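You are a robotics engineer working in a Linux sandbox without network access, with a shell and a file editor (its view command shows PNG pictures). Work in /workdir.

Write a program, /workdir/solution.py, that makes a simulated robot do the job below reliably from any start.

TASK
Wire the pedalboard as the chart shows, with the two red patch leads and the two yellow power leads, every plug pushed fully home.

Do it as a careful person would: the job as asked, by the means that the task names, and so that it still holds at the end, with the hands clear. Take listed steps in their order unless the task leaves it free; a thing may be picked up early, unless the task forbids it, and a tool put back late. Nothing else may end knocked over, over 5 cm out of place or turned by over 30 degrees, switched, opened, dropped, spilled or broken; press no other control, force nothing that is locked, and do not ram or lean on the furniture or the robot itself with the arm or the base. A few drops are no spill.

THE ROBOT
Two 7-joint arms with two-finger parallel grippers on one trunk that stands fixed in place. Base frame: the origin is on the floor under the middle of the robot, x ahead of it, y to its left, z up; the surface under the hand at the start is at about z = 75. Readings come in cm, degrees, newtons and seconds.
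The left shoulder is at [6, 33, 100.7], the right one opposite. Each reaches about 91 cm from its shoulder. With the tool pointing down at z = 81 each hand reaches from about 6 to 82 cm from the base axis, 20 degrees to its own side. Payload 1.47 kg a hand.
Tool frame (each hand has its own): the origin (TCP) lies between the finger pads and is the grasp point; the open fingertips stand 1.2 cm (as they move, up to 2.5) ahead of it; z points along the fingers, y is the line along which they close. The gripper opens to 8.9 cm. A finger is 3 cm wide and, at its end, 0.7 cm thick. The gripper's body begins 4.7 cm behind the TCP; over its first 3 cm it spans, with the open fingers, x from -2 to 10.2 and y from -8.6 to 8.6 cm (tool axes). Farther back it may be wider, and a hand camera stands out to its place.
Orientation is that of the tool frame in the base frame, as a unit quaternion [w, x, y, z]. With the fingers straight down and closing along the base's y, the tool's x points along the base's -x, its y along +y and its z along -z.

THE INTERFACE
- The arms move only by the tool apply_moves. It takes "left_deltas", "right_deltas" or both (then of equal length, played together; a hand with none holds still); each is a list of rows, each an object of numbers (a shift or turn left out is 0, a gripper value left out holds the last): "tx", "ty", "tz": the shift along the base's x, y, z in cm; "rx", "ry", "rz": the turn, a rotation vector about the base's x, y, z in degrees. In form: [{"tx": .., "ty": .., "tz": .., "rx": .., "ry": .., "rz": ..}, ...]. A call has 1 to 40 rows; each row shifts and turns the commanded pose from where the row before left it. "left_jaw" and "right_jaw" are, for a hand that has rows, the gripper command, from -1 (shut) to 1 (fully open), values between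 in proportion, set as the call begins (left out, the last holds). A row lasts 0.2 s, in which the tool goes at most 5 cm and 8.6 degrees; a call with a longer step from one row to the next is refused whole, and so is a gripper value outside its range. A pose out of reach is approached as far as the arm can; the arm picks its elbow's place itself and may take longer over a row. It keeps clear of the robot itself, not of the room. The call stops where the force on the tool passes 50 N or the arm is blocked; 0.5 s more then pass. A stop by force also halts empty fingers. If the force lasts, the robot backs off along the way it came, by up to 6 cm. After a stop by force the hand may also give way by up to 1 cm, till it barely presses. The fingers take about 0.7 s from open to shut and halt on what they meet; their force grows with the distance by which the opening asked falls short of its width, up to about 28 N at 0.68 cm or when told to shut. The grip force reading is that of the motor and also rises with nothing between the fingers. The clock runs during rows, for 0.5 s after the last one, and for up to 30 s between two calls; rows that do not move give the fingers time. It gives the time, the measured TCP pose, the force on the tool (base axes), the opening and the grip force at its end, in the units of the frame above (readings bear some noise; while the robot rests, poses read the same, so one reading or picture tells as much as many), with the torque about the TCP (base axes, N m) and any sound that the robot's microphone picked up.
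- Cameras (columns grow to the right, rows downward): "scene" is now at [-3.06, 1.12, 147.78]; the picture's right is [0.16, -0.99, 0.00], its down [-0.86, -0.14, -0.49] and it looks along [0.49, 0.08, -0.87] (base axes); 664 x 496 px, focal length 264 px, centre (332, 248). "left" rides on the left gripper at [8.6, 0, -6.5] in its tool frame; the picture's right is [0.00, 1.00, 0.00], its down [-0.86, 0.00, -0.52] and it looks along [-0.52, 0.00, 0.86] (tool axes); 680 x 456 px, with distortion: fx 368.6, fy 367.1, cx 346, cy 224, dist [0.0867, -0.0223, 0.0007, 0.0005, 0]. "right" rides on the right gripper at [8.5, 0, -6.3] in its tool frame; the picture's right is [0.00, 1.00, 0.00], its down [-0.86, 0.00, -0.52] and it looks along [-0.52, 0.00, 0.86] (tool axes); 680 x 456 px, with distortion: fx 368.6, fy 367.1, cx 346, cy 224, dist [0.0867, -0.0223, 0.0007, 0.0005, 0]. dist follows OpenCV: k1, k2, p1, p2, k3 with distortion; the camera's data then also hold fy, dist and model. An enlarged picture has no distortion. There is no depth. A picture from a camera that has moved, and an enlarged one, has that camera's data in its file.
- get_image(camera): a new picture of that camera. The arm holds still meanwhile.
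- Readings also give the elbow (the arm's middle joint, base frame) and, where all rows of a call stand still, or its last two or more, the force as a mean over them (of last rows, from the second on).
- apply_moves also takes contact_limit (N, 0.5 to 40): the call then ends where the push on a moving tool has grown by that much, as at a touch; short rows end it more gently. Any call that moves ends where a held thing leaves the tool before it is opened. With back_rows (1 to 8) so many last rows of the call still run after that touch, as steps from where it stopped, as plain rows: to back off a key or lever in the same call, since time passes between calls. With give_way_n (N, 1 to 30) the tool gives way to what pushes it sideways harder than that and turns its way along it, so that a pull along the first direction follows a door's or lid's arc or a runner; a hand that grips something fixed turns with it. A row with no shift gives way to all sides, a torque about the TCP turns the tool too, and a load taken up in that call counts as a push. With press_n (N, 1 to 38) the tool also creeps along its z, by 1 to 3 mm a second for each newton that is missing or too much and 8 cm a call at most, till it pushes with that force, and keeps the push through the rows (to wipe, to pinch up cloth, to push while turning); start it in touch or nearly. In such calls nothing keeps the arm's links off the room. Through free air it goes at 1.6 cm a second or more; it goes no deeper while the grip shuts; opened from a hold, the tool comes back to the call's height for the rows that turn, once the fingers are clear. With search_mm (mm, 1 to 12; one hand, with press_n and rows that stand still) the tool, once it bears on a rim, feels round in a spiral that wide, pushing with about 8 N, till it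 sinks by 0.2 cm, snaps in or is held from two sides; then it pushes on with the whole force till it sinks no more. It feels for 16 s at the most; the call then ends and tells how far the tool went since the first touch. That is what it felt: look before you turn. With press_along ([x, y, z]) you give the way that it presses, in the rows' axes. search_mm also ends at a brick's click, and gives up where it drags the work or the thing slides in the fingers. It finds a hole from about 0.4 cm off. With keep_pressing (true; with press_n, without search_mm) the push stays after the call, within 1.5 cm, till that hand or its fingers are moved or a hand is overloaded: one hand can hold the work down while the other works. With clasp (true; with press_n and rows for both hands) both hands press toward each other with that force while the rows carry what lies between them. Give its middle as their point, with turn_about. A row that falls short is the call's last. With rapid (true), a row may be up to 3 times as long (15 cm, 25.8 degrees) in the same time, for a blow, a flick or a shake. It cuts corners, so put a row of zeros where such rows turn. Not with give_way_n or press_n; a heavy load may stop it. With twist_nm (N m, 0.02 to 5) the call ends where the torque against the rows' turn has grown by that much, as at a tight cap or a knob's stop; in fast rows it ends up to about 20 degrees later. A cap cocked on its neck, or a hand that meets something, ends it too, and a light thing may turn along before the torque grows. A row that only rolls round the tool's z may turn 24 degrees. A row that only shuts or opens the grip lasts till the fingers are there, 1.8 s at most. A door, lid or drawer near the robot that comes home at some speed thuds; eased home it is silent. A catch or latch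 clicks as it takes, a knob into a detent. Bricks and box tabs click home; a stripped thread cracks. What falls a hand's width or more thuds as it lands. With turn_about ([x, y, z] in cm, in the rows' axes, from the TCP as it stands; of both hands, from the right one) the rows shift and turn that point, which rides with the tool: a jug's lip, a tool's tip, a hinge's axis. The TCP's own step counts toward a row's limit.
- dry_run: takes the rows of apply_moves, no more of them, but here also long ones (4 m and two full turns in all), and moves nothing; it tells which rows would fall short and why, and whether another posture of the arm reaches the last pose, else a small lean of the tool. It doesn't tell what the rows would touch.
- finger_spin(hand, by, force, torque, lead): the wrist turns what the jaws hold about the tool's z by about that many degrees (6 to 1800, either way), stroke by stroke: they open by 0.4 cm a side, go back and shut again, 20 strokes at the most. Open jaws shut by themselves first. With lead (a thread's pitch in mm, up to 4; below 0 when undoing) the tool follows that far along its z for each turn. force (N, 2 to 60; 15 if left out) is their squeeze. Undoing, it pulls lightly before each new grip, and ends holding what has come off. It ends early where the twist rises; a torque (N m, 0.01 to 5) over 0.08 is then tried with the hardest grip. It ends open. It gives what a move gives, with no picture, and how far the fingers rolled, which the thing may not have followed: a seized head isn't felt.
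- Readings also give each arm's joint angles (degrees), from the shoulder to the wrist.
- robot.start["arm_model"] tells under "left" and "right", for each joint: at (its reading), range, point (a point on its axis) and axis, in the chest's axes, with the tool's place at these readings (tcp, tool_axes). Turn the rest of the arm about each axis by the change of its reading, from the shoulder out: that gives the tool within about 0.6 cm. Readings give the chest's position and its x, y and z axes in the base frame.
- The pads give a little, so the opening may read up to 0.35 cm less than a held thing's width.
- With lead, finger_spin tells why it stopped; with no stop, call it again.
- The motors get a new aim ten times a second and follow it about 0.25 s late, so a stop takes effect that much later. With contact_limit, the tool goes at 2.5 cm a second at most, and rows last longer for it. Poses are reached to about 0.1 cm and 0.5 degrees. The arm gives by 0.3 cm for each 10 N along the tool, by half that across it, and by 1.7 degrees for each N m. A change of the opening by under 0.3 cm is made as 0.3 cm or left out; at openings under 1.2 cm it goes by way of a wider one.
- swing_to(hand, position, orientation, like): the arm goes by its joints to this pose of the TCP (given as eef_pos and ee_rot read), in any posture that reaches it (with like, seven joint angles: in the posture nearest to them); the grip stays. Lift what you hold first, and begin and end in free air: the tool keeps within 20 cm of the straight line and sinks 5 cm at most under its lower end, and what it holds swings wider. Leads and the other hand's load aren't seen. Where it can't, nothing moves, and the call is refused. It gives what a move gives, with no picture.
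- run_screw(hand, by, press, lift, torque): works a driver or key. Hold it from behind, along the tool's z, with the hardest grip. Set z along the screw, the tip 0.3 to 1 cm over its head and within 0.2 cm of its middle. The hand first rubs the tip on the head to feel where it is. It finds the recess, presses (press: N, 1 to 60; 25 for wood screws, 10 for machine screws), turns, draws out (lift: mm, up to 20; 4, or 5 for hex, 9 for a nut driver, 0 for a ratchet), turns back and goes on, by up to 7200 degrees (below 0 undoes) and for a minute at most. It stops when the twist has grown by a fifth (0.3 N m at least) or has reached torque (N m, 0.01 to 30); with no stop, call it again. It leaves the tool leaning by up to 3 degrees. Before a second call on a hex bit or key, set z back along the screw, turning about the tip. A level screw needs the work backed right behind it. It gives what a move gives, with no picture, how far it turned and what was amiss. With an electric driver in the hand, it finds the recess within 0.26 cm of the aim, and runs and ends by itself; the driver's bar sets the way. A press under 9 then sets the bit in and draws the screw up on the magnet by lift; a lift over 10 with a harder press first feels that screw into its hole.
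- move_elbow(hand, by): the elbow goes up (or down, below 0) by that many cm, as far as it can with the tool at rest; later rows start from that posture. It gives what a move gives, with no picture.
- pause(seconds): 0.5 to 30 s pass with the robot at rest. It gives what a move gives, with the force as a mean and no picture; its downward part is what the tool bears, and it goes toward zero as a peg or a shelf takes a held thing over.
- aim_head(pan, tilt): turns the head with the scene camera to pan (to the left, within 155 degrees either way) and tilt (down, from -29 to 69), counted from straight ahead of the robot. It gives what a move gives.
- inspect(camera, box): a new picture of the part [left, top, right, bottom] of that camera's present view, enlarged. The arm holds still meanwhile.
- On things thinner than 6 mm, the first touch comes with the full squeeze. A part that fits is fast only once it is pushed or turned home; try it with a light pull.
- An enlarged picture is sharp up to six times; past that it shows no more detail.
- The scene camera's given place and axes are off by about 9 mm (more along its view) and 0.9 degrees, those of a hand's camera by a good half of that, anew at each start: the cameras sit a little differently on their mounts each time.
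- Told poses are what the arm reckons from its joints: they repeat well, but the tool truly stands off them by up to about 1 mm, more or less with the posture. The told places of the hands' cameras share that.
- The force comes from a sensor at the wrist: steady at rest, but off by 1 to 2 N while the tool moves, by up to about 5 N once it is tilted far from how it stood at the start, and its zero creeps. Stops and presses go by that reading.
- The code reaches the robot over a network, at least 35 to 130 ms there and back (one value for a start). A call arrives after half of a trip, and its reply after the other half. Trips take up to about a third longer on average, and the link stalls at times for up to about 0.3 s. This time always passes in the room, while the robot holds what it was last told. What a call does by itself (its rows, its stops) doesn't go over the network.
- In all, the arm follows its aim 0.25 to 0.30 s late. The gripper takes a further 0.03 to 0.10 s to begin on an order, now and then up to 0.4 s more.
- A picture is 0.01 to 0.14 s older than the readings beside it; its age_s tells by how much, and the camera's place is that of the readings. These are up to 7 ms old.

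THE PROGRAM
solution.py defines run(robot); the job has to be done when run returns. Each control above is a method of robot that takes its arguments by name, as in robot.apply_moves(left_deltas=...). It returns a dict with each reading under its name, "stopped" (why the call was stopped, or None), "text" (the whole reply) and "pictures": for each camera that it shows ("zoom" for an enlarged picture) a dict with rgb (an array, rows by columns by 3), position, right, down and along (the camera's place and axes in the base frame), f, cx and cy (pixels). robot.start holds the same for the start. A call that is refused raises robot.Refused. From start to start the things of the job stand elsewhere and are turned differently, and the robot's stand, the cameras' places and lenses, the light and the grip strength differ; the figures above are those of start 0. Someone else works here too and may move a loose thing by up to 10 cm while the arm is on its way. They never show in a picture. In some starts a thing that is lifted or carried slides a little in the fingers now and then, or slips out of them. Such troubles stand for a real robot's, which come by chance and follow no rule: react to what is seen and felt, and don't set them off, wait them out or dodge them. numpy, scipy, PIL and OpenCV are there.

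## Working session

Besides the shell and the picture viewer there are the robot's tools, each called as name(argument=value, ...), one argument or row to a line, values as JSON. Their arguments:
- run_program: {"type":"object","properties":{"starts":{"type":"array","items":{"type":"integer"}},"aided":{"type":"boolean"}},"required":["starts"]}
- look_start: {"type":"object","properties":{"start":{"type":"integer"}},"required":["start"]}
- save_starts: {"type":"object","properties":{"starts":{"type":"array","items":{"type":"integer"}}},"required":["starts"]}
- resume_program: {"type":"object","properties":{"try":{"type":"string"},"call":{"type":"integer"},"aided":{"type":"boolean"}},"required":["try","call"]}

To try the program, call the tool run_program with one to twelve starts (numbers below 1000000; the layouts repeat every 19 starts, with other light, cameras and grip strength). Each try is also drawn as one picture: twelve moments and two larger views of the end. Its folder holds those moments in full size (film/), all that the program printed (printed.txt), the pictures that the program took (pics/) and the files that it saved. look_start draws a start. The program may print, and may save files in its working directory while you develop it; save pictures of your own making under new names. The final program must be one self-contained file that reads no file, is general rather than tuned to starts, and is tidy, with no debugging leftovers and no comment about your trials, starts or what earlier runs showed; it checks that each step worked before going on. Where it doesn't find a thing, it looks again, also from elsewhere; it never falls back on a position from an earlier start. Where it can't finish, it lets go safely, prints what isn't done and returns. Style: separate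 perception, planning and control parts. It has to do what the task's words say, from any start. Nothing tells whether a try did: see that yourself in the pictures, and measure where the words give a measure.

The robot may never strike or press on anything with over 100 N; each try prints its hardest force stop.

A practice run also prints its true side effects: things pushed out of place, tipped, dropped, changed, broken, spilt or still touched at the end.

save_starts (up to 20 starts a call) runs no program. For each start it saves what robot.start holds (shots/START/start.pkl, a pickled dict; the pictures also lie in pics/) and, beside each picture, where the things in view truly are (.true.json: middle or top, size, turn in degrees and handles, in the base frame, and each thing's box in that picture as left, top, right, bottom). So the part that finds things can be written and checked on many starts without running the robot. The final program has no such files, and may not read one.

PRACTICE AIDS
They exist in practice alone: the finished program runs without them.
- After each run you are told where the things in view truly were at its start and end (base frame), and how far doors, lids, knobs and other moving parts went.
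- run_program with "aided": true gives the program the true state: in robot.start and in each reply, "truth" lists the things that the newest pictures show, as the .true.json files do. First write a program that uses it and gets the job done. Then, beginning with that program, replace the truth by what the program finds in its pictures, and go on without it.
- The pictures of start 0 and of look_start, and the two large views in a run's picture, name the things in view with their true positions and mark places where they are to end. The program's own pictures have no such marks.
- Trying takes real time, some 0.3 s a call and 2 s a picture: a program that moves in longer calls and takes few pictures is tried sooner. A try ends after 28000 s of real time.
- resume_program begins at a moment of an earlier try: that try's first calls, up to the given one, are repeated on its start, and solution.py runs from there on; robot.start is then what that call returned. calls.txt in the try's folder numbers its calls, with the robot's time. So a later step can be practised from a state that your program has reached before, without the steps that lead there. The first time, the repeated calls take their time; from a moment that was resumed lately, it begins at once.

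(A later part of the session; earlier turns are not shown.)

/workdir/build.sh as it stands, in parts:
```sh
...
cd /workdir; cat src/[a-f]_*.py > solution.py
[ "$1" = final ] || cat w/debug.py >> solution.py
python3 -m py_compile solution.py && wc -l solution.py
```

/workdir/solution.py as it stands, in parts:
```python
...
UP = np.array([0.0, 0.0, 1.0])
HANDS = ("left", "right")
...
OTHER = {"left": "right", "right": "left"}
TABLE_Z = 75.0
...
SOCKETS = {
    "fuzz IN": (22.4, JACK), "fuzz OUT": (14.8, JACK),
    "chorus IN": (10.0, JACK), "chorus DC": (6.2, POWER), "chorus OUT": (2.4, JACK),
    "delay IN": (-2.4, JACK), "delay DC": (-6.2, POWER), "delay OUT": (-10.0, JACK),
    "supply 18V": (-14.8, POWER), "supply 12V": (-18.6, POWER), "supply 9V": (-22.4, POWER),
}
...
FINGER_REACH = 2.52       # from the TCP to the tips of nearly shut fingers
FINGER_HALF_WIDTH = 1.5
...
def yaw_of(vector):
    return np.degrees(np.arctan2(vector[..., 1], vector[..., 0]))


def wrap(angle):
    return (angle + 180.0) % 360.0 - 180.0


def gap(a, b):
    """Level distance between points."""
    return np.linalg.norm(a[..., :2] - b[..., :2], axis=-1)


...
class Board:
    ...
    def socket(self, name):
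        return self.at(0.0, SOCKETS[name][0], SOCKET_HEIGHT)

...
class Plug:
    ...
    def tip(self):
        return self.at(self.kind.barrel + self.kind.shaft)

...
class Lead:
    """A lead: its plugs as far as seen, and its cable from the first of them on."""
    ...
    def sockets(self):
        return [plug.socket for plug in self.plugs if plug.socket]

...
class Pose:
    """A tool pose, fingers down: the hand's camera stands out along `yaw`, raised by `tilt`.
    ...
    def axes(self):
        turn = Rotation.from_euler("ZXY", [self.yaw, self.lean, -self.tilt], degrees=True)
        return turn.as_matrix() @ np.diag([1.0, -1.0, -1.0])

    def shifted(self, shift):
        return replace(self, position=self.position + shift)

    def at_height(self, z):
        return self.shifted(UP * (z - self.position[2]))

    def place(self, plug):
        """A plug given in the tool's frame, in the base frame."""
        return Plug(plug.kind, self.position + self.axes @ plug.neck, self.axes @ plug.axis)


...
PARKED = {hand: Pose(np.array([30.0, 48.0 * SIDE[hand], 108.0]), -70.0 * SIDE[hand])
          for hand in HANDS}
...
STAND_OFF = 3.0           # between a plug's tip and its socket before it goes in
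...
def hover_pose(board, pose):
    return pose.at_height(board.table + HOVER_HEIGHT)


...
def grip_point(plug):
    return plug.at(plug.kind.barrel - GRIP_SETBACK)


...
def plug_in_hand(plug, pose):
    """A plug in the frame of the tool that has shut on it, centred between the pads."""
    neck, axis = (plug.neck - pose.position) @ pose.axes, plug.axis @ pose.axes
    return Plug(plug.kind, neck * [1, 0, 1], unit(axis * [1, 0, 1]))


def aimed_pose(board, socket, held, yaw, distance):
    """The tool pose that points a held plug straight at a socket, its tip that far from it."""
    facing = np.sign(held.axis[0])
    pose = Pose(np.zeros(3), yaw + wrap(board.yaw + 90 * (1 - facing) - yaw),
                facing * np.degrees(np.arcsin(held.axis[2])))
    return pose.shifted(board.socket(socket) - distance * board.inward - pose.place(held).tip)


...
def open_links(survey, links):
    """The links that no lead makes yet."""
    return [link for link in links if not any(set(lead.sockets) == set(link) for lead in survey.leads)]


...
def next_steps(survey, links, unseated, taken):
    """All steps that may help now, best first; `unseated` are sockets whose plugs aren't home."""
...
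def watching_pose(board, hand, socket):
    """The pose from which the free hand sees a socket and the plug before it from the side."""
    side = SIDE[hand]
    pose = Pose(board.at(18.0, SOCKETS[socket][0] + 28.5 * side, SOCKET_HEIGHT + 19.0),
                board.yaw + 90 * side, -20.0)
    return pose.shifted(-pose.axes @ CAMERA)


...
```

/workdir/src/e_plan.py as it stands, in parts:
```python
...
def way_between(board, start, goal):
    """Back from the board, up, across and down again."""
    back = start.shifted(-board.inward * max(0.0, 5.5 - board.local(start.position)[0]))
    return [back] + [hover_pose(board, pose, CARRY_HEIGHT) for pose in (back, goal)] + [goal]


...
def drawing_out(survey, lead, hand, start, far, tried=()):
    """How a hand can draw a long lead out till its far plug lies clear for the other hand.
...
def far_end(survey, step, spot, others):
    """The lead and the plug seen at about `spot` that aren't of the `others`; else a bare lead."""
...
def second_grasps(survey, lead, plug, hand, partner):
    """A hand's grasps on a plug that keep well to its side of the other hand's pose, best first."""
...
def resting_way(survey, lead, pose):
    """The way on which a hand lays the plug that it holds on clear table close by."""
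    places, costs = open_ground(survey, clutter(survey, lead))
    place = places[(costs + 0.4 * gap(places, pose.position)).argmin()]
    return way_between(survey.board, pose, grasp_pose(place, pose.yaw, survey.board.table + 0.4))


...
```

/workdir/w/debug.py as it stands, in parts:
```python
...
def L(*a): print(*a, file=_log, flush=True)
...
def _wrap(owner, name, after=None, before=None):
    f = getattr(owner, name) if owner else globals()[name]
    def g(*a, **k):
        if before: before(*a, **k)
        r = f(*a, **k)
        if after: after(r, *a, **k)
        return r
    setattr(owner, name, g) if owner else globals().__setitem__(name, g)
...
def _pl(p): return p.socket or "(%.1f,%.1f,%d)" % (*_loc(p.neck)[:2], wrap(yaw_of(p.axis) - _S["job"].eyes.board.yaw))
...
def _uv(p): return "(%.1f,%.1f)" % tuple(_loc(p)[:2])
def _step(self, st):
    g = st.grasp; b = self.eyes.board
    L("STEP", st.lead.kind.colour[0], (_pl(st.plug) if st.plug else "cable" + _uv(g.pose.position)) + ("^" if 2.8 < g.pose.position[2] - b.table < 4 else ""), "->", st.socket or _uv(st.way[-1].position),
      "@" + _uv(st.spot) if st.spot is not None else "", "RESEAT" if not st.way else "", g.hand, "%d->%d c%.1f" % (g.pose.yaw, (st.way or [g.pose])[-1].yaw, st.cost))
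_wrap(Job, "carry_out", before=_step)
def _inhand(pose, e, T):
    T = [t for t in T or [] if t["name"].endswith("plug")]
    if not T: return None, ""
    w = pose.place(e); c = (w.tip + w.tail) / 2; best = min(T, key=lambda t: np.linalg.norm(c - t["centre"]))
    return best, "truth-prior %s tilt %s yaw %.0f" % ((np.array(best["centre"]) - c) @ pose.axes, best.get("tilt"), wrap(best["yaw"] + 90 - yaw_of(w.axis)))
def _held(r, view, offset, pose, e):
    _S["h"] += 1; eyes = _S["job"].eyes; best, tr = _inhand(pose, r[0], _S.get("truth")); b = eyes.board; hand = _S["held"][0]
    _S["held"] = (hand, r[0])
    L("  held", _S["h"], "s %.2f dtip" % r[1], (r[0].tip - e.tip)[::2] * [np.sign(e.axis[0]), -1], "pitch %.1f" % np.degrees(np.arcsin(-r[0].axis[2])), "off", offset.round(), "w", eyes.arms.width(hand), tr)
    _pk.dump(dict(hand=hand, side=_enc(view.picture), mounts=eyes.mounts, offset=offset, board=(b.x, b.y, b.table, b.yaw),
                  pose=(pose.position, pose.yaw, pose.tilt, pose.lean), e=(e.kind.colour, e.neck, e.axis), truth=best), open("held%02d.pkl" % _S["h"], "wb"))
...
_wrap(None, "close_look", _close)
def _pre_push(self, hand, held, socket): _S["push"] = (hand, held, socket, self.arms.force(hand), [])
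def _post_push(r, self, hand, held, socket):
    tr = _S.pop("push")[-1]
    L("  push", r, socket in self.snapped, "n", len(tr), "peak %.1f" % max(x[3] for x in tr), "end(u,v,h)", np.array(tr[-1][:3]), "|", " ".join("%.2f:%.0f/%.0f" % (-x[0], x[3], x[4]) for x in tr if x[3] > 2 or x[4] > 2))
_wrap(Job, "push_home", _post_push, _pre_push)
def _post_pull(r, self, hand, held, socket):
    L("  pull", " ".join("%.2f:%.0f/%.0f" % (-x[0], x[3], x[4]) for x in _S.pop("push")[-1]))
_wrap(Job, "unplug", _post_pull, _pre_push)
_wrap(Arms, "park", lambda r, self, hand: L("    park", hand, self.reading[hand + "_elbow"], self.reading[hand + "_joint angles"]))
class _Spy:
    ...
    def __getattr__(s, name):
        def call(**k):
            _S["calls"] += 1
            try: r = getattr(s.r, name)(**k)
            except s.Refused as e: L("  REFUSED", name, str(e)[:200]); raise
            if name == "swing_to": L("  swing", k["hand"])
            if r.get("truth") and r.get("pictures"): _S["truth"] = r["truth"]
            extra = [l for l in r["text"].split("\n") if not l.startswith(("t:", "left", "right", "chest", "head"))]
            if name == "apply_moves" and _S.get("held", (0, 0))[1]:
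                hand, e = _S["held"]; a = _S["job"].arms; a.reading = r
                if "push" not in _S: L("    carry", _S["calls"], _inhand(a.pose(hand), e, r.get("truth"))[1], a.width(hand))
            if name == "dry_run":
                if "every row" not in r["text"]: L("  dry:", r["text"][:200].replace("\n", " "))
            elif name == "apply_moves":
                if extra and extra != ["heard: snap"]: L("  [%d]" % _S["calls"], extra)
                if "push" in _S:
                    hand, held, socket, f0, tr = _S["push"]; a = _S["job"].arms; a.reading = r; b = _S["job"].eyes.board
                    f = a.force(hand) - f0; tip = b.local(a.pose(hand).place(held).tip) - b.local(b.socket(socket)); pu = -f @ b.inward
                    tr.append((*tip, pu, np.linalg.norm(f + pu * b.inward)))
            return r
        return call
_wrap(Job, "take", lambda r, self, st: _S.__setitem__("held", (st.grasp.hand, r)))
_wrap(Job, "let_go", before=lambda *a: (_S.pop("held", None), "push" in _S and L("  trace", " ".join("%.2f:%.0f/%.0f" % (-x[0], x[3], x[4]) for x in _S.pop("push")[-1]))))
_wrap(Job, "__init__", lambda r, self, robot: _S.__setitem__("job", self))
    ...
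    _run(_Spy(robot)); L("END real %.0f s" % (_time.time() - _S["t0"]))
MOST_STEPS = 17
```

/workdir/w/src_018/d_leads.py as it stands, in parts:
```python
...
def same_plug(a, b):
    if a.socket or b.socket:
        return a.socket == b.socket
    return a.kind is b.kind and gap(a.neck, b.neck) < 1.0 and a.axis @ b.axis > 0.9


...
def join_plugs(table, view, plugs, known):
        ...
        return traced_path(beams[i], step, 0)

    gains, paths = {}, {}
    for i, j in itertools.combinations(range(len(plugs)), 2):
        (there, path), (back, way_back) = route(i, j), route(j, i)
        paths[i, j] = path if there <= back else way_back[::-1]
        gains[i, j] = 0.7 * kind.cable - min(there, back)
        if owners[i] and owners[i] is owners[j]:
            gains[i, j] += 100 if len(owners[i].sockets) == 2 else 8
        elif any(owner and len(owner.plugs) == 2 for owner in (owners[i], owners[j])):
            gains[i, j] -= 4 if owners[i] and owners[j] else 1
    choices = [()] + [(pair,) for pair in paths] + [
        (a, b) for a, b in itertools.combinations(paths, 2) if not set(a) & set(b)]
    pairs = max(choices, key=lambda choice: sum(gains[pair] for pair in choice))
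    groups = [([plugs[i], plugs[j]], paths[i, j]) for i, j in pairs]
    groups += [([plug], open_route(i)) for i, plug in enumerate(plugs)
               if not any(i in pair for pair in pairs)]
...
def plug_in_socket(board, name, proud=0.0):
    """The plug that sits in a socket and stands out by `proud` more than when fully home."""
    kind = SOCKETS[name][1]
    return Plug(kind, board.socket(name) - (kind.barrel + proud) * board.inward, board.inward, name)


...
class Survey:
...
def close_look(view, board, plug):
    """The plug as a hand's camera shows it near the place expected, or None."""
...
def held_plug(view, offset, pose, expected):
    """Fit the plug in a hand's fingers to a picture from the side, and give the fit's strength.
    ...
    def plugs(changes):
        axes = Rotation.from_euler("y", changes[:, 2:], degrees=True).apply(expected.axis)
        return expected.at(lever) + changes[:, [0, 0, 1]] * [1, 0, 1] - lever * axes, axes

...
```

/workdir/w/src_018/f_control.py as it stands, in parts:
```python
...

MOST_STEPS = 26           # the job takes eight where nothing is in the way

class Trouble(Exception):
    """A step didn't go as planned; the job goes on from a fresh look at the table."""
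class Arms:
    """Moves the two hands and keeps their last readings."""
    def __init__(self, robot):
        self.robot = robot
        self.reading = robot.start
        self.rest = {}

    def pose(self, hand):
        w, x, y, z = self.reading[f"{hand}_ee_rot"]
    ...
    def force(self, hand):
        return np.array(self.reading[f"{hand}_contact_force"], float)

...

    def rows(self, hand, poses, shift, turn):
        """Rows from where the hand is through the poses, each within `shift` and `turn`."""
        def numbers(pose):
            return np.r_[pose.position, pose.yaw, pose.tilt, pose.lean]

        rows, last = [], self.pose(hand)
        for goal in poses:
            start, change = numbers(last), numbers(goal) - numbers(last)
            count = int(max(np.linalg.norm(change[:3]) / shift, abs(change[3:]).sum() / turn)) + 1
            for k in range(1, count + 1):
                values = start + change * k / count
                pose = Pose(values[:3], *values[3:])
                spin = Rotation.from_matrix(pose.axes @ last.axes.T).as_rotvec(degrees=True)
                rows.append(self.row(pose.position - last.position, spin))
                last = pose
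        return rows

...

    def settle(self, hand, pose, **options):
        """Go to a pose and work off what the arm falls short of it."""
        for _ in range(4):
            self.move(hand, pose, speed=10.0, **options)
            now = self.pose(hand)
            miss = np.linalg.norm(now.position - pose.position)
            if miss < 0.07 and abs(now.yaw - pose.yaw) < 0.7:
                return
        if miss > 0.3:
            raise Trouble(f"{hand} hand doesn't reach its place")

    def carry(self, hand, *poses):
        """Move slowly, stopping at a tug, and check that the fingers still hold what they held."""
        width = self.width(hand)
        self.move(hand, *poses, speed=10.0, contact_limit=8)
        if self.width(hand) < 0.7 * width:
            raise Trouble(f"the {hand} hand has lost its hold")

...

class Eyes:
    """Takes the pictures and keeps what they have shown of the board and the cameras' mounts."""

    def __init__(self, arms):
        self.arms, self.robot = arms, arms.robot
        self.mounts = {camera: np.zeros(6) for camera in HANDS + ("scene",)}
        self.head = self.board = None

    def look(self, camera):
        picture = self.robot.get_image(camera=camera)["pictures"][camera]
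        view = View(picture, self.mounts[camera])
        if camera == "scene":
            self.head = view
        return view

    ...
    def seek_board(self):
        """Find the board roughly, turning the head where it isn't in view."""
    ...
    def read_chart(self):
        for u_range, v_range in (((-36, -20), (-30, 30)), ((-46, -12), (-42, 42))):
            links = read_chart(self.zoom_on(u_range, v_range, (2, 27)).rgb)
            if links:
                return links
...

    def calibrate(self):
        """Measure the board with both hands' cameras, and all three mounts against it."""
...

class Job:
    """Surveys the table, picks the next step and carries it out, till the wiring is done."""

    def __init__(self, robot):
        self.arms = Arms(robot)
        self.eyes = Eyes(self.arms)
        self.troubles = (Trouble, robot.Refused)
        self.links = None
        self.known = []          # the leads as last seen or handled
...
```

```bash
cd /workdir && cat src/b_board.py src/c_chart.py; cat w/lg.sh; cat w/tile.py; cat w/p2.py
```

```text
# ======================================================================================
# Perception: the board, its sockets and the cameras' mounts
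# ======================================================================================

def white_balanced(rgb):
    """The picture with its palest bright parts made neutral."""
    rgb = rgb.astype(np.float32)
    paleness = rgb.min(-1)
    white = np.median(rgb[paleness >= np.percentile(paleness, 96)], axis=0) + 1
    return rgb * (200 / white)


def colour_blobs(rgb, least):
    """Masks of the orange, blue and green patches of a picture, one list for each colour."""
    hue, saturation, value = cv2.split(cv2.cvtColor(white_balanced(rgb), cv2.COLOR_RGB2HSV))
    blobs = []
    for low, high, rich in ((12, 40, 0.68), (185, 230, 0.33), (85, 160, 0.3)):
        mask = (hue > low) & (hue < high) & (saturation > rich) & (value > 45)
        labels, count = ndimage.label(ndimage.binary_opening(mask, np.ones((3, 3))))
        sizes = np.bincount(labels.ravel(), minlength=count + 1)
        blobs.append([labels == k for k in range(1, count + 1) if sizes[k] >= least])
    return blobs


def find_board(view):
    """The rough pose of the board from its row of orange, blue and green pedals, or None."""
    step = 0.25
    x, y = np.meshgrid(np.arange(90, 20, -step), np.arange(70, -70, -step), indexing="ij")
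    plane = np.dstack([x, y, np.full_like(x, TABLE_Z + PEDAL_HEIGHT)])
    top = view.sample(plane) * (view.margin(plane) > 0)[..., None]
    middles = [[np.array(cv2.minAreaRect(plane[blob][:, :2].astype(np.float32))[0])
                for blob in blobs if blob.sum() * step ** 2 < 200]
               for blobs in colour_blobs(top, 40 / step ** 2)]
    rows = [(orange, blue, green) for orange, blue, green in itertools.product(*middles)
            if abs(gap(orange, green) - 2 * PEDAL_PITCH) + gap(orange + green, 2 * blue) < 4.5]
    if not rows:
        return None
    orange, blue, green = min(rows, key=lambda row: row[1][0])
    yaw = wrap(yaw_of(orange - green) - 90)
    middle = Board(*(orange + blue + green) / 3, TABLE_Z, yaw)
    return Board(*middle.at(3.3, -PEDAL_PITCH / 2), yaw)


def ring_scores(image, step):
    """For each kind of socket, how well its rings fit round each pixel (-1 to 1)."""
    smooth = cv2.GaussianBlur(np.sqrt(image + 4), (0, 0), 1.0)
    gx, gy = cv2.Sobel(smooth, -1, 1, 0) / 8, cv2.Sobel(smooth, -1, 0, 1) / 8
    even, odd = (gx * gx - gy * gy).sum(-1), (2 * gx * gy).sum(-1)
    norm = np.hypot(even, odd) + 0.01
    reach = int(0.9 / step)
    y, x = np.mgrid[-reach:reach + 1, -reach:reach + 1]
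    radius, angle = np.hypot(x, y), np.arctan2(y, x)
    scores = {}
    for kind in KINDS:
        weight = sum(np.exp(-0.5 * (radius - ring / step) ** 2) / ring for ring in kind.rings)
        weight /= weight.sum()
        scores[kind] = (cv2.filter2D(even / norm, -1, weight * np.cos(2 * angle))
                        + cv2.filter2D(odd / norm, -1, weight * np.sin(2 * angle)))
    return scores


def find_rings(view, board, slack):
    """The sockets seen on the board's front, each as its kind and v + ih from the row's middle."""
    step = 0.03
    v = np.arange(-24 - slack, 24 + slack, step)
    h = np.arange(-1.2 - slack, 1.2 + slack, step)
    front = board.at(0.0, v[None, :], SOCKET_HEIGHT + h[:, None])
    scores = ring_scores(view.sample(front), step)
    best = np.maximum(scores[JACK], scores[POWER]) * (view.margin(front) > 10)
    labels, _ = ndimage.label(best > 0.55)
    rings = []
    for rows, columns in ndimage.find_objects(labels):
        peak = best[rows, columns]
        if peak.max() > 0.68:
            i, j = ndimage.center_of_mass(np.maximum(peak - 0.8 * peak.max(), 0))
            kind = max(KINDS, key=lambda k: scores[k][rows, columns].max())
            rings.append((kind, complex(v[columns.start] + j * step, h[rows.start] + i * step)))
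    return rings


def find_sockets(view, board, slack):
    """Pixels of the open sockets, by name; each is sought within `slack` of its place."""
    matches = [(name, place, seen) for kind, seen in find_rings(view, board, slack)
               for name, (place, wanted) in SOCKETS.items()
               if kind is wanted and abs(seen - place) < slack]
    if slack > 1:
        rows = [[]]
        for (_, place_a, a), (_, place_b, b) in itertools.combinations(matches, 2):
            if abs(place_a - place_b) > 4 and abs((a - b) / (place_a - place_b) - 1) < 0.16:
                scale = (a - b) / (place_a - place_b)
                rows.append([m for m in matches if abs(a + scale * (m[1] - place_a) - m[2]) < 0.35])
        matches = max(rows, key=lambda row: sum(1 - 0.02 * abs(m[2] - m[1]) for m in row))
        matches = matches if len(matches) >= 4 else []
    return {name: view.project(board.at(0.0, seen.real, SOCKET_HEIGHT + seen.imag))
            for name, _, seen in matches}


def socket_misses(sightings, board, mount):
    """Errors of (picture, socket pixels) pairs against a board pose, in mm at the socket."""
    misses = [np.zeros((0, 2))]
    for picture, found in sightings:
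        if found:
            view = View(picture, mount)
            points = np.array([board.socket(name) for name in found])
            scale = 10 * np.linalg.norm(points - view.position, axis=1)[:, None] / view.focal
            misses.append((view.project(points) - list(found.values())) * scale)
    return np.concatenate(misses)


@dataclass
class Fit:
    """A board pose and camera mount, with the number of socket sightings that bear them out."""
    board: Board
    mount: np.ndarray
    support: int


def fit_sockets(pictures, board, mount, board_play, mount_play, slacks):
    """Fit the board pose and a camera's mount to the sockets in that camera's pictures.

    The two plays say how far each number may be expected to lie from the value given.
    """
    start = np.r_[board.x, board.y, board.table, board.yaw, mount]
    play = np.r_[board_play, mount_play]
    change = np.zeros(10)

    def unpack(change):
        values = start + change * play
        return Board(*values[:4]), values[4:]

    for slack in slacks:
        board, mount = unpack(change)
        sightings = [(p, find_sockets(View(p, mount), board, slack)) for p in pictures]
        for outlier in (3 * slack, 0.3):
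            change = optimize.least_squares(
                lambda c: np.r_[socket_misses(sightings, *unpack(c)).ravel(), 0.15 * c],
                change, loss="cauchy", f_scale=outlier).x
    board, mount = unpack(change)
    misses = np.linalg.norm(socket_misses(sightings, board, mount), axis=1)
    return Fit(board, mount, int((misses < 0.7).sum()))


# ======================================================================================
# Perception: the chart
# ======================================================================================

def box_corners(mask, along):
    """Top left, top right, bottom right and bottom left corner of a box in a picture."""
    pixels = np.argwhere(mask)[:, ::-1].astype(float)
    right, down = pixels @ along, pixels @ np.array([-along[1], along[0]])
    return [pixels[np.argsort(a * right + b * down)[-4:]].mean(0)
            for a, b in ((-1, -1), (1, -1), (1, 1), (-1, 1))]


def flatten_chart(rgb):
    """The chart seen square on, 100 pixels from box to box, for each row of boxes in view."""
    flat_corners = np.array([(100 * k + x, y) for k in range(3)
                             for x, y in ((6, 10), (94, 10), (94, 90), (6, 90))], float)
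    blobs = [[(np.argwhere(blob).mean(0)[::-1], blob) for blob in group]
             for group in colour_blobs(rgb, 600)]
    for row in itertools.product(*blobs):
        orange, blue, green = (middle for middle, _ in row)
        if gap(orange + green, 2 * blue) < 0.15 * gap(orange, green):
            corners = np.concatenate([box_corners(blob, unit(green - orange)) for _, blob in row])
            to_flat, _ = cv2.findHomography(corners, flat_corners)
            if to_flat is not None:
                yield cv2.warpPerspective(white_balanced(rgb), to_flat, (420, 200))


def drawn_links(flat):
    """The pairs of sockets that a wire of their kind's colour joins: down, across and up."""
    hue, saturation, value = cv2.split(cv2.cvtColor(flat, cv2.COLOR_RGB2HSV))
    inked = (saturation > 0.45) & (value > 60)
    wires = {JACK: inked & ((hue < 12) | (hue > 340)), POWER: inked & (hue > 38) & (hue < 68)}
    columns = {name: round(200 - place * 100 / PEDAL_PITCH) for name, (place, _) in SOCKETS.items()}
    top = 98

    def unbroken(run):
        return ndimage.maximum_filter1d(run, 11).all() and run.mean() > 0.75

    links = []
    for a, b in itertools.combinations(SOCKETS, 2):
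        kind = SOCKETS[a][1]
        if kind is SOCKETS[b][1]:
            wire = ndimage.maximum_filter(wires[kind], 3)
            drops = [wire[:, columns[name] - 6:columns[name] + 7].any(1) for name in (a, b)]
            if any(unbroken(wire[row, columns[a]:columns[b]])
                   and all(unbroken(drop[top:row]) for drop in drops) for row in range(108, 168)):
                links.append((a, b))
    return links


def read_chart(rgb):
    """The four pairs of sockets that the chart joins, or None where it can't be read."""
    for flat in flatten_chart(rgb):
        links = drawn_links(flat)
        ends = {name for link in links for name in link}
        if len(links) == 4 and all(sum(SOCKETS[n][1] is kind for n in ends) == 4 for kind in KINDS):
            return links
    return None


#!/bin/bash
# short log
for d in "$@"; do echo "=== $d"; grep -v -e '    carry' -e '    park' -e '^CAL' -e '  close (' -e '^  \[[0-9]*\] \[.stopped' $d/log.txt | sed -e 's/ call [0-9]* t [0-9.]* board [-0-9. ]*\[/ [/' -e "s/'//g" -e 's/ | .*//' -e 's/; the commanded pose.*//' -e 's/ {.*//' -e 's/r:fuzz OUT-chorus IN, /R1 /' -e 's/r:chorus OUT-delay IN, /R2 /' -e 's/y:delay DC-supply 12V/Y1/' -e 's/y:chorus DC-supply 9V/Y2/' -e 's/the force on the tool changed by as much as was asked.*/TOUCH/' | uniq | cut -c1-${W:-170}; done
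import sys, cv2, numpy as np
# usage: tile.py out cols scale files...
out,cols,sc=sys.argv[1],int(sys.argv[2]),float(sys.argv[3])
ims=[]
for f in sys.argv[4:]:
    im=cv2.imread(f)
    im=cv2.resize(im,None,fx=sc,fy=sc,interpolation=cv2.INTER_AREA if sc<1 else cv2.INTER_CUBIC)
    cv2.putText(im,'/'.join(f.split('/')[-3::2]),(3,12),0,0.4,(0,255,255),1)
    ims.append(im)
H=max(i.shape[0] for i in ims);W=max(i.shape[1] for i in ims)
rows=(len(ims)+cols-1)//cols
o=np.zeros((rows*H,cols*W,3),np.uint8)
for k,i in enumerate(ims): o[k//cols*H:k//cols*H+i.shape[0],k%cols*W:k%cols*W+i.shape[1]]=i
cv2.imwrite(out,o)
import sys,time; sys.path.insert(0,'/workdir/w')
from lay import *
exec(open('/workdir/src/e_plan.py').read())
np.set_printoptions(precision=1,suppress=True,linewidth=200)
LINKS=[('fuzz OUT','chorus IN'),('chorus OUT','delay IN'),('chorus DC','supply 9V'),('delay DC','supply 12V')]
def pl(b,p): return p.socket or "(%.0f,%.0f,%d)" % (*b.local(p.neck)[:2], wrap(yaw_of(p.axis) - b.yaw))
def uv(b,p): return "(%.0f,%.0f)"%tuple(b.local(p)[:2])
def show(b,st):
    g=st.grasp;w=(pl(b,g.plug) if g.plug else 'cable'+uv(b,g.pose.position))+('^' if 2.8<g.pose.position[2]-b.table<4 else '')
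    to='+'.join(st.sockets.values()) if st.sockets else uv(b,st.way[-1].position)
    if st.sockets and len(st.sockets)==2: to=to[:5]+uv(b,st.way[-1].position)
    return f"{g.lead.kind.colour[0]}{w}>{to}{' @'+uv(b,st.spot) if st.spot is not None else ''} {g.hand[0]}{g.pose.yaw:.0f}/{g.opening:.1f} c{st.cost:.1f}"
def loads(f):
    d=pickle.load(open(f,'rb'))
    for p in d['pics']: p['rgb']=cv2.imdecode(p['rgb'],1)
    b=Board(*d['board']);K={'red':JACK,'yellow':POWER}
    known=[Lead(K[l[0][0]],[Plug(K[c],n,a,s) for c,n,a,s in l],None) for l in d['known'] if l]
    return [View(p,d['mount']) for p in d['pics']],b,known,d
def distinct(b,steps,n):
    out=[];seen=set()
    for x in steps:
        k=show(b,x).rsplit(' ',2)[0]
        if k not in seen: seen.add(k);out.append(show(b,x))
        if len(out)==n: break
    return ' | '.join(out)
if __name__=='__main__':
  for f in sys.argv[1:] or range(19):
    if str(f).isdigit(): V,b=layout(int(f));known=[]
    else: V,b,known,d=loads(f)
    t0=time.time();s=survey_table(V,b,known);t1=time.time()
    st=next_steps(s,LINKS,[],[])
    print(str(f)[-20:],'%.1f %.1f'%(t1-t0,time.time()-t1),distinct(b,st,3))
```

```bash
cd /workdir && grep -h '    park' runs/018_start9[5-9]/log.txt runs/018_start10*/log.txt | awk '{print $2,$3,$4,$5,$6,$7,$8,$9,$10,$11,$12}' | sed 's/\.[0-9]*//g' | sort | uniq -c | sort -rn | awk 'NR<=14 || NR%12==0' | head -40; cat runs/018_start96/calls.txt | head -30 | cut -c1-200
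```

```text
     27 right [-11, -41, 123] [19, -48, -31, 130, -23, 93, -74]
     26 left [34, 25, 101] [-161, -98, 25, 120, 52, 147, 172]
     14 right [-10, -44, 122] [25, -51, -34, 129, -26, 95, -70]
     13 left [-8, 30, 126] [-13, -39, -12, 131, -7, 87, -92]
     12 right [-10, -48, 119] [36, -57, -37, 128, -31, 100, -63]
     12 right [-10, -38, 124] [10, -44, -27, 130, -18, 91, -79]
     12 left [-10, 36, 125] [3, -42, -23, 130, -15, 89, -83]
     11 left [-8, 52, 117] [45, -63, -39, 127, -36, 105, -56]
      9 right [-9, -33, 125] [-2, -41, -19, 131, -12, 88, -87]
      9 left [34, 23, 102] [-157, -96, 27, 121, 52, 144, 175]
      7 left [-10, 38, 124] [9, -44, -26, 130, -18, 90, -80]
      4 right [-9, -31, 126] [-9, -40, -15, 131, -9, 87, -90]
      4 right [-10, -43, 122] [24, -50, -33, 129, -25, 95, -71]
      4 right [-10, -39, 124] [11, -45, -27, 130, -19, 91, -78]
      3 left [-9, 32, 126] [-7, -40, -16, 131, -10, 87, -89]
      2 right [-10, -45, 121] [29, -53, -35, 129, -28, 97, -68]
      2 left [-10, 40, 124] [15, -46, -29, 130, -21, 92, -76]
      1 right [-9, -51, 117] [42, -62, -39, 128, -35, 104, -58]
      1 right [-9, -31, 126] [-9, -40, -14, 131, -9, 87, -90]
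      1 right [-11, -42, 123] [21, -49, -32, 130, -24, 94, -72]
      1 right [-10, -45, 121] [29, -53, -35, 129, -28, 97, -67]
      1 right [-10, -41, 123] [17, -47, -30, 129, -22, 93, -75]
      1 right [-10, -38, 124] [11, -45, -27, 130, -19, 91, -78]
      1 left [-9, 52, 117] [43, -63, -39, 128, -35, 104, -57]
      1 left [-9, 32, 126] [-8, -40, -15, 131, -9, 87, -90]
      1 left [-11, 44, 122] [26, -52, -34, 129, -26, 96, -69]
      1 left [-10, 48, 120] [34, -56, -37, 129, -31, 99, -63]
      1 left [-10, 43, 122] [23, -50, -33, 129, -25, 95, -71]
      1 left [-10, 38, 124] [9, -45, -26, 131, -18, 90, -79]
      1 left [-10, 37, 124] [9, -44, -26, 130, -17, 90, -80]
      1 left [-10, 35, 125] [3, -42, -23, 130, -15, 89, -84]
1 3.9 s apply_moves
2 7.7 s apply_moves
3 7.8 s get_image
4 7.9 s inspect
5 8.1 s inspect
6 8.2 s inspect
7 13.5 s apply_moves
8 13.6 s get_image
9 15.5 s apply_moves
10 15.6 s get_image
11 17.9 s apply_moves
12 17.9 s get_image
13 20.4 s apply_moves
14 20.5 s get_image
15 22.1 s apply_moves
16 22.2 s get_image
17 24.5 s apply_moves
18 24.6 s get_image
19 28.6 s apply_moves
20 35.0 s apply_moves
21 35.1 s get_image
22 37.0 s apply_moves
23 37.1 s get_image
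24 39.3 s apply_moves
25 39.4 s get_image
26 41.9 s apply_moves
27 41.9 s get_image
28 44.4 s apply_moves
29 44.5 s get_image
30 46.7 s apply_moves
```

```bash
cd /workdir && python3 - <<'EOF'
s=open('src/f_control.py').read()
a=s.index('    def rows(self, hand, poses, shift, turn):')
b=s.index('    def settle(self, hand, pose')
s=s[:a]+'''    def rows(self, ways, shift, turn):
        """Rows that take each hand through its poses, in step, each within `shift` and `turn`."""
        paths = np.array([[np.r_[pose.position, pose.yaw, pose.tilt, pose.lean]
                           for pose in (self.pose(hand), *way)] for hand, way in ways.items()])
        legs = np.diff(paths, axis=1)
        counts = np.maximum(np.linalg.norm(legs[..., :3], axis=-1) / shift,
                            abs(legs[..., 3:]).sum(-1) / turn).max(0).astype(int) + 1
        rows = {}
        for hand, path in zip(ways, paths):
            stops = [np.linspace(a, b, n, endpoint=False) for a, b, n in zip(path, path[1:], counts)]
            poses = [Pose(stop[:3], *stop[3:]) for stop in np.concatenate(stops + [path[[-1, -1]]])]
            rows[hand] = [self.row(b.position - a.position,
                                   Rotation.from_matrix(b.axes @ a.axes.T).as_rotvec(degrees=True))
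                          for a, b in zip(poses, poses[1:])]
        return rows

    @staticmethod
    def row(shift=(0, 0, 0), spin=(0, 0, 0)):
        return dict(zip(("tx", "ty", "tz", "rx", "ry", "rz"), map(float, np.r_[shift, spin])))

    def play(self, rows, **options):
        """Run each hand's rows; a stop on the way is trouble."""
        for first in range(0, max(map(len, rows.values())), 40):
            self.reading = self.robot.apply_moves(
                **{f"{hand}_deltas": each[first:first + 40] for hand, each in rows.items()},
                **options)
            if self.reading["stopped"]:
                raise Trouble(self.reading["stopped"])

    def move(self, hand, *poses, speed=20.0, **options):
        self.play(self.rows({hand: poses}, speed / 5, 8.0), **options)

    def nudge(self, hand, shift):
        self.play({hand: [self.row(shift)]})

'''+s[b:]
a=s.index('    def carry(self, hand, *poses):')
b=s.index('class Eyes:')
s=s[:a]+'''    def carry(self, ways):
        """Move slowly, stopping at a tug, and check that the fingers still hold what they held."""
        widths = {hand: self.width(hand) for hand in ways}
        self.play(self.rows(ways, 2.0, 8.0), contact_limit=8)
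        if any(self.width(hand) < 0.7 * width for hand, width in widths.items()):
            raise Trouble("a hand has lost its hold")

    def search(self, hand, direction):
        """Feel round for a hole with the tip of what the hand holds."""
        self.reading = self.robot.apply_moves(
            **{f"{hand}_deltas": [self.row()] * 2}, press_n=9, search_mm=8,
            press_along=[float(c) for c in direction])

    def set_fingers(self, hand, width):
        jaw = float(np.clip(2 * width / 8.9 - 1, -1, 1))
        self.play({hand: [self.row()] * 3}, **{f"{hand}_jaw": jaw})

    def reaches(self, hand, poses):
        rows = self.rows({hand: poses}, 20.0, 60.0)[hand]
        try:
            return "every row is in reach" in self.robot.dry_run(**{f"{hand}_deltas": rows})["text"]
        except self.robot.Refused:
            return False

    def park(self, hand):
        """Take an empty hand up and out of the head's view, the arm always in the same posture."""
        now = self.pose(hand)
        if np.linalg.norm(now.position - PARKED[hand].position) > 1:
            self.move(hand, now.at_height(max(now.position[2], TABLE_Z + 18)), PARKED[hand])
        if abs(np.subtract(self.reading[f"{hand}_joint angles"], PARKED_JOINTS)).max() > 36:
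            self.reading = self.robot.swing_to(
                hand=hand, position=list(self.reading[f"{hand}_eef_pos"]),
                orientation=list(self.reading[f"{hand}_ee_rot"]), like=PARKED_JOINTS)


'''+s[b:]
s=s.replace('''        self.reading = robot.start
        self.rest = {}
''','''        self.reading = robot.start
''')
a=s.index('class Job:')
s=s[:a]+'''class Hands:
    """Takes plugs, puts them into sockets and lets them go."""

    def __init__(self, arms, eyes):
        self.arms, self.eyes = arms, eyes
        self.held = {}           # for each hand at work, its plug in the tool's frame, or None
        self.snapped = set()     # the sockets whose plugs snapped home or had a second push
        self.missed = []         # the plugs that a close look didn't show

    def holds(self, hand):
        plug = self.held.get(hand)
        return plug is not None and self.arms.width(hand) > 1.4 * plug.kind.radius

    def come_down(self, hand, pose, slack):
        """Lower open fingers to a pose; a touch within `slack` above it will do as well."""
        arms = self.arms
        arms.move(hand, pose.shifted(7.0 * UP))
        arms.settle(hand, pose.shifted(2.0 * UP), contact_limit=8)
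        try:
            arms.move(hand, pose, speed=0.8, contact_limit=6)
        except Trouble:
            if arms.pose(hand).position[2] > pose.position[2] + slack:
                raise
            arms.move(hand, arms.pose(hand).shifted(0.08 * UP))

    def look_closely(self, hand, plug):
        """A plug as the hand above it sees it. Missed a second time, it counts as hidden."""
        seen = close_look(self.eyes.look(hand), self.eyes.board, plug)
        if not seen and not any(same_plug(plug, old) for old in self.missed):
            self.missed.append(plug)
            raise Trouble("the plug isn't where it was seen")
        return seen or plug

    def take(self, grasp):
        """Shut the fingers on a plug or a cable."""
        arms, hand, kind = self.arms, grasp.hand, grasp.lead.kind
        plug, pose = grasp.plug, grasp.pose
        self.held[hand] = None
        arms.set_fingers(hand, grasp.opening)
        arms.move(hand, hover_pose(self.eyes.board, pose))
        if plug and not plug.socket:
            plug = self.look_closely(hand, plug)
            pose = Pose(pose.position + (grip_point(plug) - grip_point(grasp.plug)) * [1, 1, 0],
                        pose.yaw + wrap(yaw_of(plug.axis) - yaw_of(grasp.plug.axis)))
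        overlap = plug.neck[2] - pose.position[2] + FINGER_REACH if plug else 0.0
        self.come_down(hand, pose, max(0.15, overlap - 0.15))
        pose = arms.pose(hand)
        arms.set_fingers(hand, 0.0)
        width, play = (2 * kind.radius, 0.15) if plug else (2 * kind.cable_radius, 0.25)
        if abs(arms.width(hand) - width) > play:
            raise Trouble(f"the fingers shut to {arms.width(hand)} cm")
        self.held[hand] = plug and plug_in_hand(plug, pose)

    def depth(self, hand, socket):
        """How far the tip of the held plug is inside a socket."""
        board, plug = self.eyes.board, self.arms.pose(hand).place(self.held[hand])
        return (plug.tip - board.socket(socket)) @ board.inward

    def push_home(self, hand, socket):
        """Feed a plug in, giving way to side loads; False where it doesn't get in."""
        arms, plug, inward = self.arms, self.held[hand], self.eyes.board.inward
        deepest = min(plug.kind.shaft + 0.5, abs(plug.tip[0]) - FINGER_HALF_WIDTH - 0.05)
        self.snapped.discard(socket)
        arms.play({hand: [arms.row()] * 2})
        zero, searched = arms.force(hand), False
        for _ in range(50):
            load, depth = arms.force(hand) - zero, self.depth(hand, socket)
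            push = -load @ inward
            if "snap" in arms.reading["text"]:
                self.snapped.add(socket)
            if socket in self.snapped or push > 24 or depth > deepest:
                break
            if push > 7 and depth < 0.3:
                if searched:
                    break
                searched = True
                arms.search(hand, inward)
                continue
            feed = 0.15 if push > 12 or (push > 3 and depth < 0.4) else 0.3
            arms.nudge(hand, feed * inward + 0.04 * (load + push * inward))
        arms.nudge(hand, 0.04 * (arms.force(hand) - zero))
        return socket in self.snapped or (depth > 0.6 * plug.kind.shaft and push < 24)

    def unplug(self, hand, socket):
        """Draw a plug out of its socket, giving up where the board follows it."""
        arms, inward = self.arms, self.eyes.board.inward
        zero = arms.force(hand)
        self.snapped.discard(socket)
        for _ in range(30):
            load, depth = arms.force(hand) - zero, self.depth(hand, socket)
            pull = load @ inward
            if depth < -0.5:
                break
            if pull > 28 or (pull > 9 and depth < SOCKETS[socket][1].shaft - 1.2):
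                arms.nudge(hand, 0.06 * load)
                raise Trouble(f"the plug doesn't come out of {socket}")
            arms.nudge(hand, -0.3 * inward + 0.04 * (load - pull * inward))
        arms.carry({hand: [arms.pose(hand).shifted(-(STAND_OFF + depth) * inward)]})

    def bring(self, hand, socket):
        """Carry a plug to its socket; the other hand keeps up if it holds the lead too."""
        arms, board = self.arms, self.eyes.board
        goals = {hand: aimed_pose(board, hand, self.held[hand], socket)}
        if self.holds(OTHER[hand]):
            goals[OTHER[hand]] = watching_pose(board, OTHER[hand], socket)
        arms.carry({each: way_between(board, arms.pose(each), goal)
                    for each, goal in goals.items()})

    def plug_in(self, hand, socket):
        """From before a socket: see how the plug lies in the fingers, aim it and push it home."""
        arms, eyes = self.arms, self.eyes
        if OTHER[hand] not in self.held:
            with suppress(Trouble):
                arms.move(OTHER[hand], watching_pose(eyes.board, OTHER[hand], socket))
        for _ in range(3):
            plug = self.held[hand] = eyes.held_plug(hand, self.held[hand], socket)
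            free_length = abs(plug.tip[0]) - FINGER_HALF_WIDTH
            if abs(plug.axis[2]) > 0.4 or free_length < 0.7 * plug.kind.shaft:
                raise Trouble("the plug has slid too far in the fingers")
            arms.settle(hand, aimed_pose(eyes.board, hand, plug, socket, 0.6), contact_limit=6)
            if self.push_home(hand, socket):
                return
            arms.move(hand, aimed_pose(eyes.board, hand, plug, socket), speed=4.0)
        raise Trouble(f"the plug doesn't go into {socket}")

    def let_go(self, hand):
        """Open the fingers, draw them up gently, out of the cables, and park the hand."""
        arms = self.arms
        del self.held[hand]
        for opening, rise in ((max(arms.width(hand), 1.0) + 1.0, 3.5), (4.5, 6.0)):
            with suppress(*arms.troubles):
                arms.set_fingers(hand, opening)
                pose = arms.pose(hand)
                arms.move(hand, pose.shifted(-rise * pose.axes[:, 2]), contact_limit=8)
        with suppress(*arms.troubles):
            arms.park(hand)


class Job:
    """Surveys the table, picks the next step and carries it out, till the wiring is done."""

    def __init__(self, robot):
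        self.arms = Arms(robot)
        self.eyes = Eyes(self.arms)
        self.hands = Hands(self.arms, self.eyes)
        self.troubles = self.arms.troubles
        self.links = None
        self.known = []          # the leads as last seen or handled
        self.taken = []          # the steps so far

    def prepare(self):
        self.park()
        self.eyes.seek_board()
        links = self.eyes.read_chart()
        self.eyes.calibrate()
        self.links = links

    def park(self):
        for hand in sorted(HANDS, key=lambda hand: -self.arms.pose(hand).position[2]):
            with suppress(*self.troubles):
                self.arms.park(hand)

    def feasible(self, grasp, way=()):
        poses = [hover_pose(self.eyes.board, grasp.pose), grasp.pose, *way]
        return self.arms.reaches(grasp.hand, poses)

    def take_far_end(self, step, others):
        """Have the free hand take the far plug of a lead that the other one has drawn out."""
        arms, hand, spot, tried = self.arms, step.grasp.hand, step.spot, []
        for patience in (5, 8, 12, 20):
            survey = self.eyes.survey(others)
            lead, plug = far_end(survey, step, spot, others)
            grasps = second_grasps(survey, lead, plug, OTHER[hand], arms.pose(hand)) if plug else []
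            grasp = next((g for g in grasps if g.cost < patience and self.feasible(g)), None)
            if grasp:
                try:
                    return self.hands.take(grasp)
                except self.troubles:
                    self.hands.let_go(grasp.hand)
            else:
                tried.append(grip_point(plug) if plug else spot)
                way, spot, _ = drawing_out(survey, lead, hand, arms.pose(hand), tried[-1], tried)
                arms.carry({hand: way})

    def wire(self, step, wired):
        """Put a step's plugs into their sockets, and add each one that is in to the lead `wired`."""
        hands, first = self.hands, step.grasp.hand
        self.arms.carry({first: step.way})
        if len(step.sockets) == 2:
            with suppress(*self.troubles):
                self.take_far_end(step, [lead for lead in self.known if lead is not wired])
        for hand in HANDS * len(step.sockets):
            for empty in [each for each in hands.held if not hands.holds(each)]:
                hands.let_go(empty)
            if hand in hands.held:
                with suppress(*self.troubles):
                    if len(step.sockets) == 2:
                        hands.bring(hand, step.sockets[hand])
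                    hands.plug_in(hand, step.sockets[hand])
                    wired.plugs.append(plug_in_socket(self.eyes.board, step.sockets[hand]))
                    hands.let_go(hand)

    def put_down(self, survey, lead):
        """Lay the plugs that are still held on clear table, one hand after the other."""
        for hand in list(self.hands.held):
            if self.hands.holds(hand):
                with suppress(*self.troubles):
                    self.arms.carry({hand: resting_way(survey, lead, self.arms.pose(hand))})
            self.hands.let_go(hand)

    def carry_out(self, survey, step):
        hands, grasp = self.hands, step.grasp
        hand, lead, plug = grasp.hand, grasp.lead, grasp.plug
        hands.take(grasp)
        if not step.sockets:
            self.arms.carry({hand: step.way})
        elif not step.way:
            hands.push_home(hand, plug.socket)
            hands.snapped.add(plug.socket)
        else:
            if plug.socket:
                hands.unplug(hand, plug.socket)
            wired = Lead(lead.kind, [end for end in lead.plugs if end.socket and end is not plug], None)
            self.known = [other for other in self.known if other is not lead] + [wired]
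            try:
                self.wire(step, wired)
            finally:
                self.put_down(survey, lead)

    def unseated(self, survey):
        """The sockets whose plugs stand out, or neither snapped nor show that they are home."""
        return [name for name, by in survey.proud.items()
                if (by is not None and by > 0.35)
                or (name not in self.hands.snapped and (by is None or by > 0.15))]

    def advance(self):
        """Look at the table and take one step; give what was then still to be done."""
        survey = self.eyes.survey(self.known)
        self.known = survey.leads
        unseated = self.unseated(survey)
        undone = [f"no lead joins {a} and {b}" for a, b in open_links(survey, self.links)]
        undone += [f"the plug in {name} isn't fully home" for name in unseated]
        steps = next_steps(survey, self.links, unseated, self.taken) if undone else []
        step = next((step for step in steps[:40] if self.feasible(step.grasp, step.way)), None)
        if step:
            self.taken.append(step)
            with suppress(*self.troubles):
                self.carry_out(survey, step)
            for hand in list(self.hands.held):
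                self.hands.let_go(hand)
        return undone

    def work(self):
        undone = ["the board and its chart weren't made out"]
        for _ in range(MOST_STEPS):
            with suppress(*self.troubles):
                if not self.links:
                    self.prepare()
                undone = self.advance()
            self.park()
            if not undone:
                break
        return undone


def run(robot):
    for item in Job(robot).work():
        print("Not done:", item)
'''
s=s.replace('''        self.reading = robot.start

''','''        self.reading = robot.start
        self.troubles = (Trouble, robot.Refused)

''',1)
s=s.replace("# the job takes eight where nothing is in the way","# the job takes six where nothing is in the way")
open('src/f_control.py','w').write(s)

d=open('src/d_leads.py').read()
d=d.replace("gains[i, j] += 100 if len(owners[i].sockets) == 2 else 8","gains[i, j] += 25 if len(owners[i].sockets) == 2 else 8")
open('src/d_leads.py','w').write(d)

g=open('w/debug.py').read()
a=g.index('def _step(self, st):'); b=g.index('def _inhand(')
g=g[:a]+'''def _gr(g): return (_pl(g.plug) if g.plug else "cable" + _uv(g.pose.position)) + ("^" if 2.8 < g.pose.position[2] - _S["job"].eyes.board.table < 4 else "") + " %s %d/%.1f" % (g.hand, g.pose.yaw, g.opening)
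def _step(self, survey, st):
    L("STEP", st.grasp.lead.kind.colour[0], _gr(st.grasp), "->", "+".join(st.sockets.values()) if st.sockets else "", _uv(st.way[-1].position) if st.way and len(st.sockets or "ab") == 2 else "",
      "@" + _uv(st.spot) if st.spot is not None else "", "RESEAT" if not st.way else "", "c%.1f" % st.cost)
_wrap(Job, "carry_out", before=_step)
def _far(r, survey, step, spot, others):
    a = _S["job"].arms; p = a.pose(step.grasp.hand).position
    L("  far", r[1] and _pl(r[1]), "spot", _uv(spot), "hand", _uv(p), r[1] and "trail %.1f" % gap(p, grip_point(r[1])), r[1] and ["%s c%.1f" % (_gr(g).split(" ", 1)[1], g.cost) for g in second_grasps(survey, *r, OTHER[step.grasp.hand], a.pose(step.grasp.hand))[:2]])
_wrap(None, "far_end", _far)
'''+g[b:]
g=g.replace('''b = eyes.board; hand = _S["held"][0]
    _S["held"] = (hand, r[0])
''','''b = eyes.board; hand = _S["hand"]
''')
g=g.replace('''def _pre_push(self, hand, held, socket): _S["push"] = (hand, held, socket, self.arms.force(hand), [])
def _post_push(r, self, hand, held, socket):''','''_wrap(Hands, "plug_in", before=lambda self, hand, socket: _S.__setitem__("hand", hand))
def _pre_push(self, hand, socket): _S["push"] = (hand, self.held[hand], socket, self.arms.force(hand), [])
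def _post_push(r, self, hand, socket):''')
g=g.replace('L("  push", r,','L("  push", socket, r,')
g=g.replace('_wrap(Job, "push_home"','_wrap(Hands, "push_home"').replace('def _post_pull(r, self, hand, held, socket)','def _post_pull(r, self, hand, socket)').replace('_wrap(Job, "unplug"','_wrap(Hands, "unplug"')
a=g.index('            if name == "apply_moves" and _S.get("held"'); b=g.index('            if name == "dry_run":')
g=g[:a]+g[b:]
g=g.replace('''_wrap(Job, "take", lambda r, self, st: _S.__setitem__("held", (st.grasp.hand, r)))
''','''_wrap(Job, "put_down", before=lambda self, *a: self.hands.held and L("  PUTDOWN", list(self.hands.held)))
''')
g=g.replace('''_wrap(Job, "let_go", before=lambda *a: (_S.pop("held", None), "push" in _S''','''_wrap(Hands, "let_go", before=lambda *a: ("push" in _S''')
g=g.replace('MOST_STEPS = 17','MOST_STEPS = 14')
open('w/debug.py','w').write(g)
EOF
sed -i "s/-e '    park'/-e '    park' -e 'stops so far'/" w/lg.sh
./build.sh; python3 -m pyflakes solution.py 2>/dev/null | head
```

```text
1901 solution.py
```

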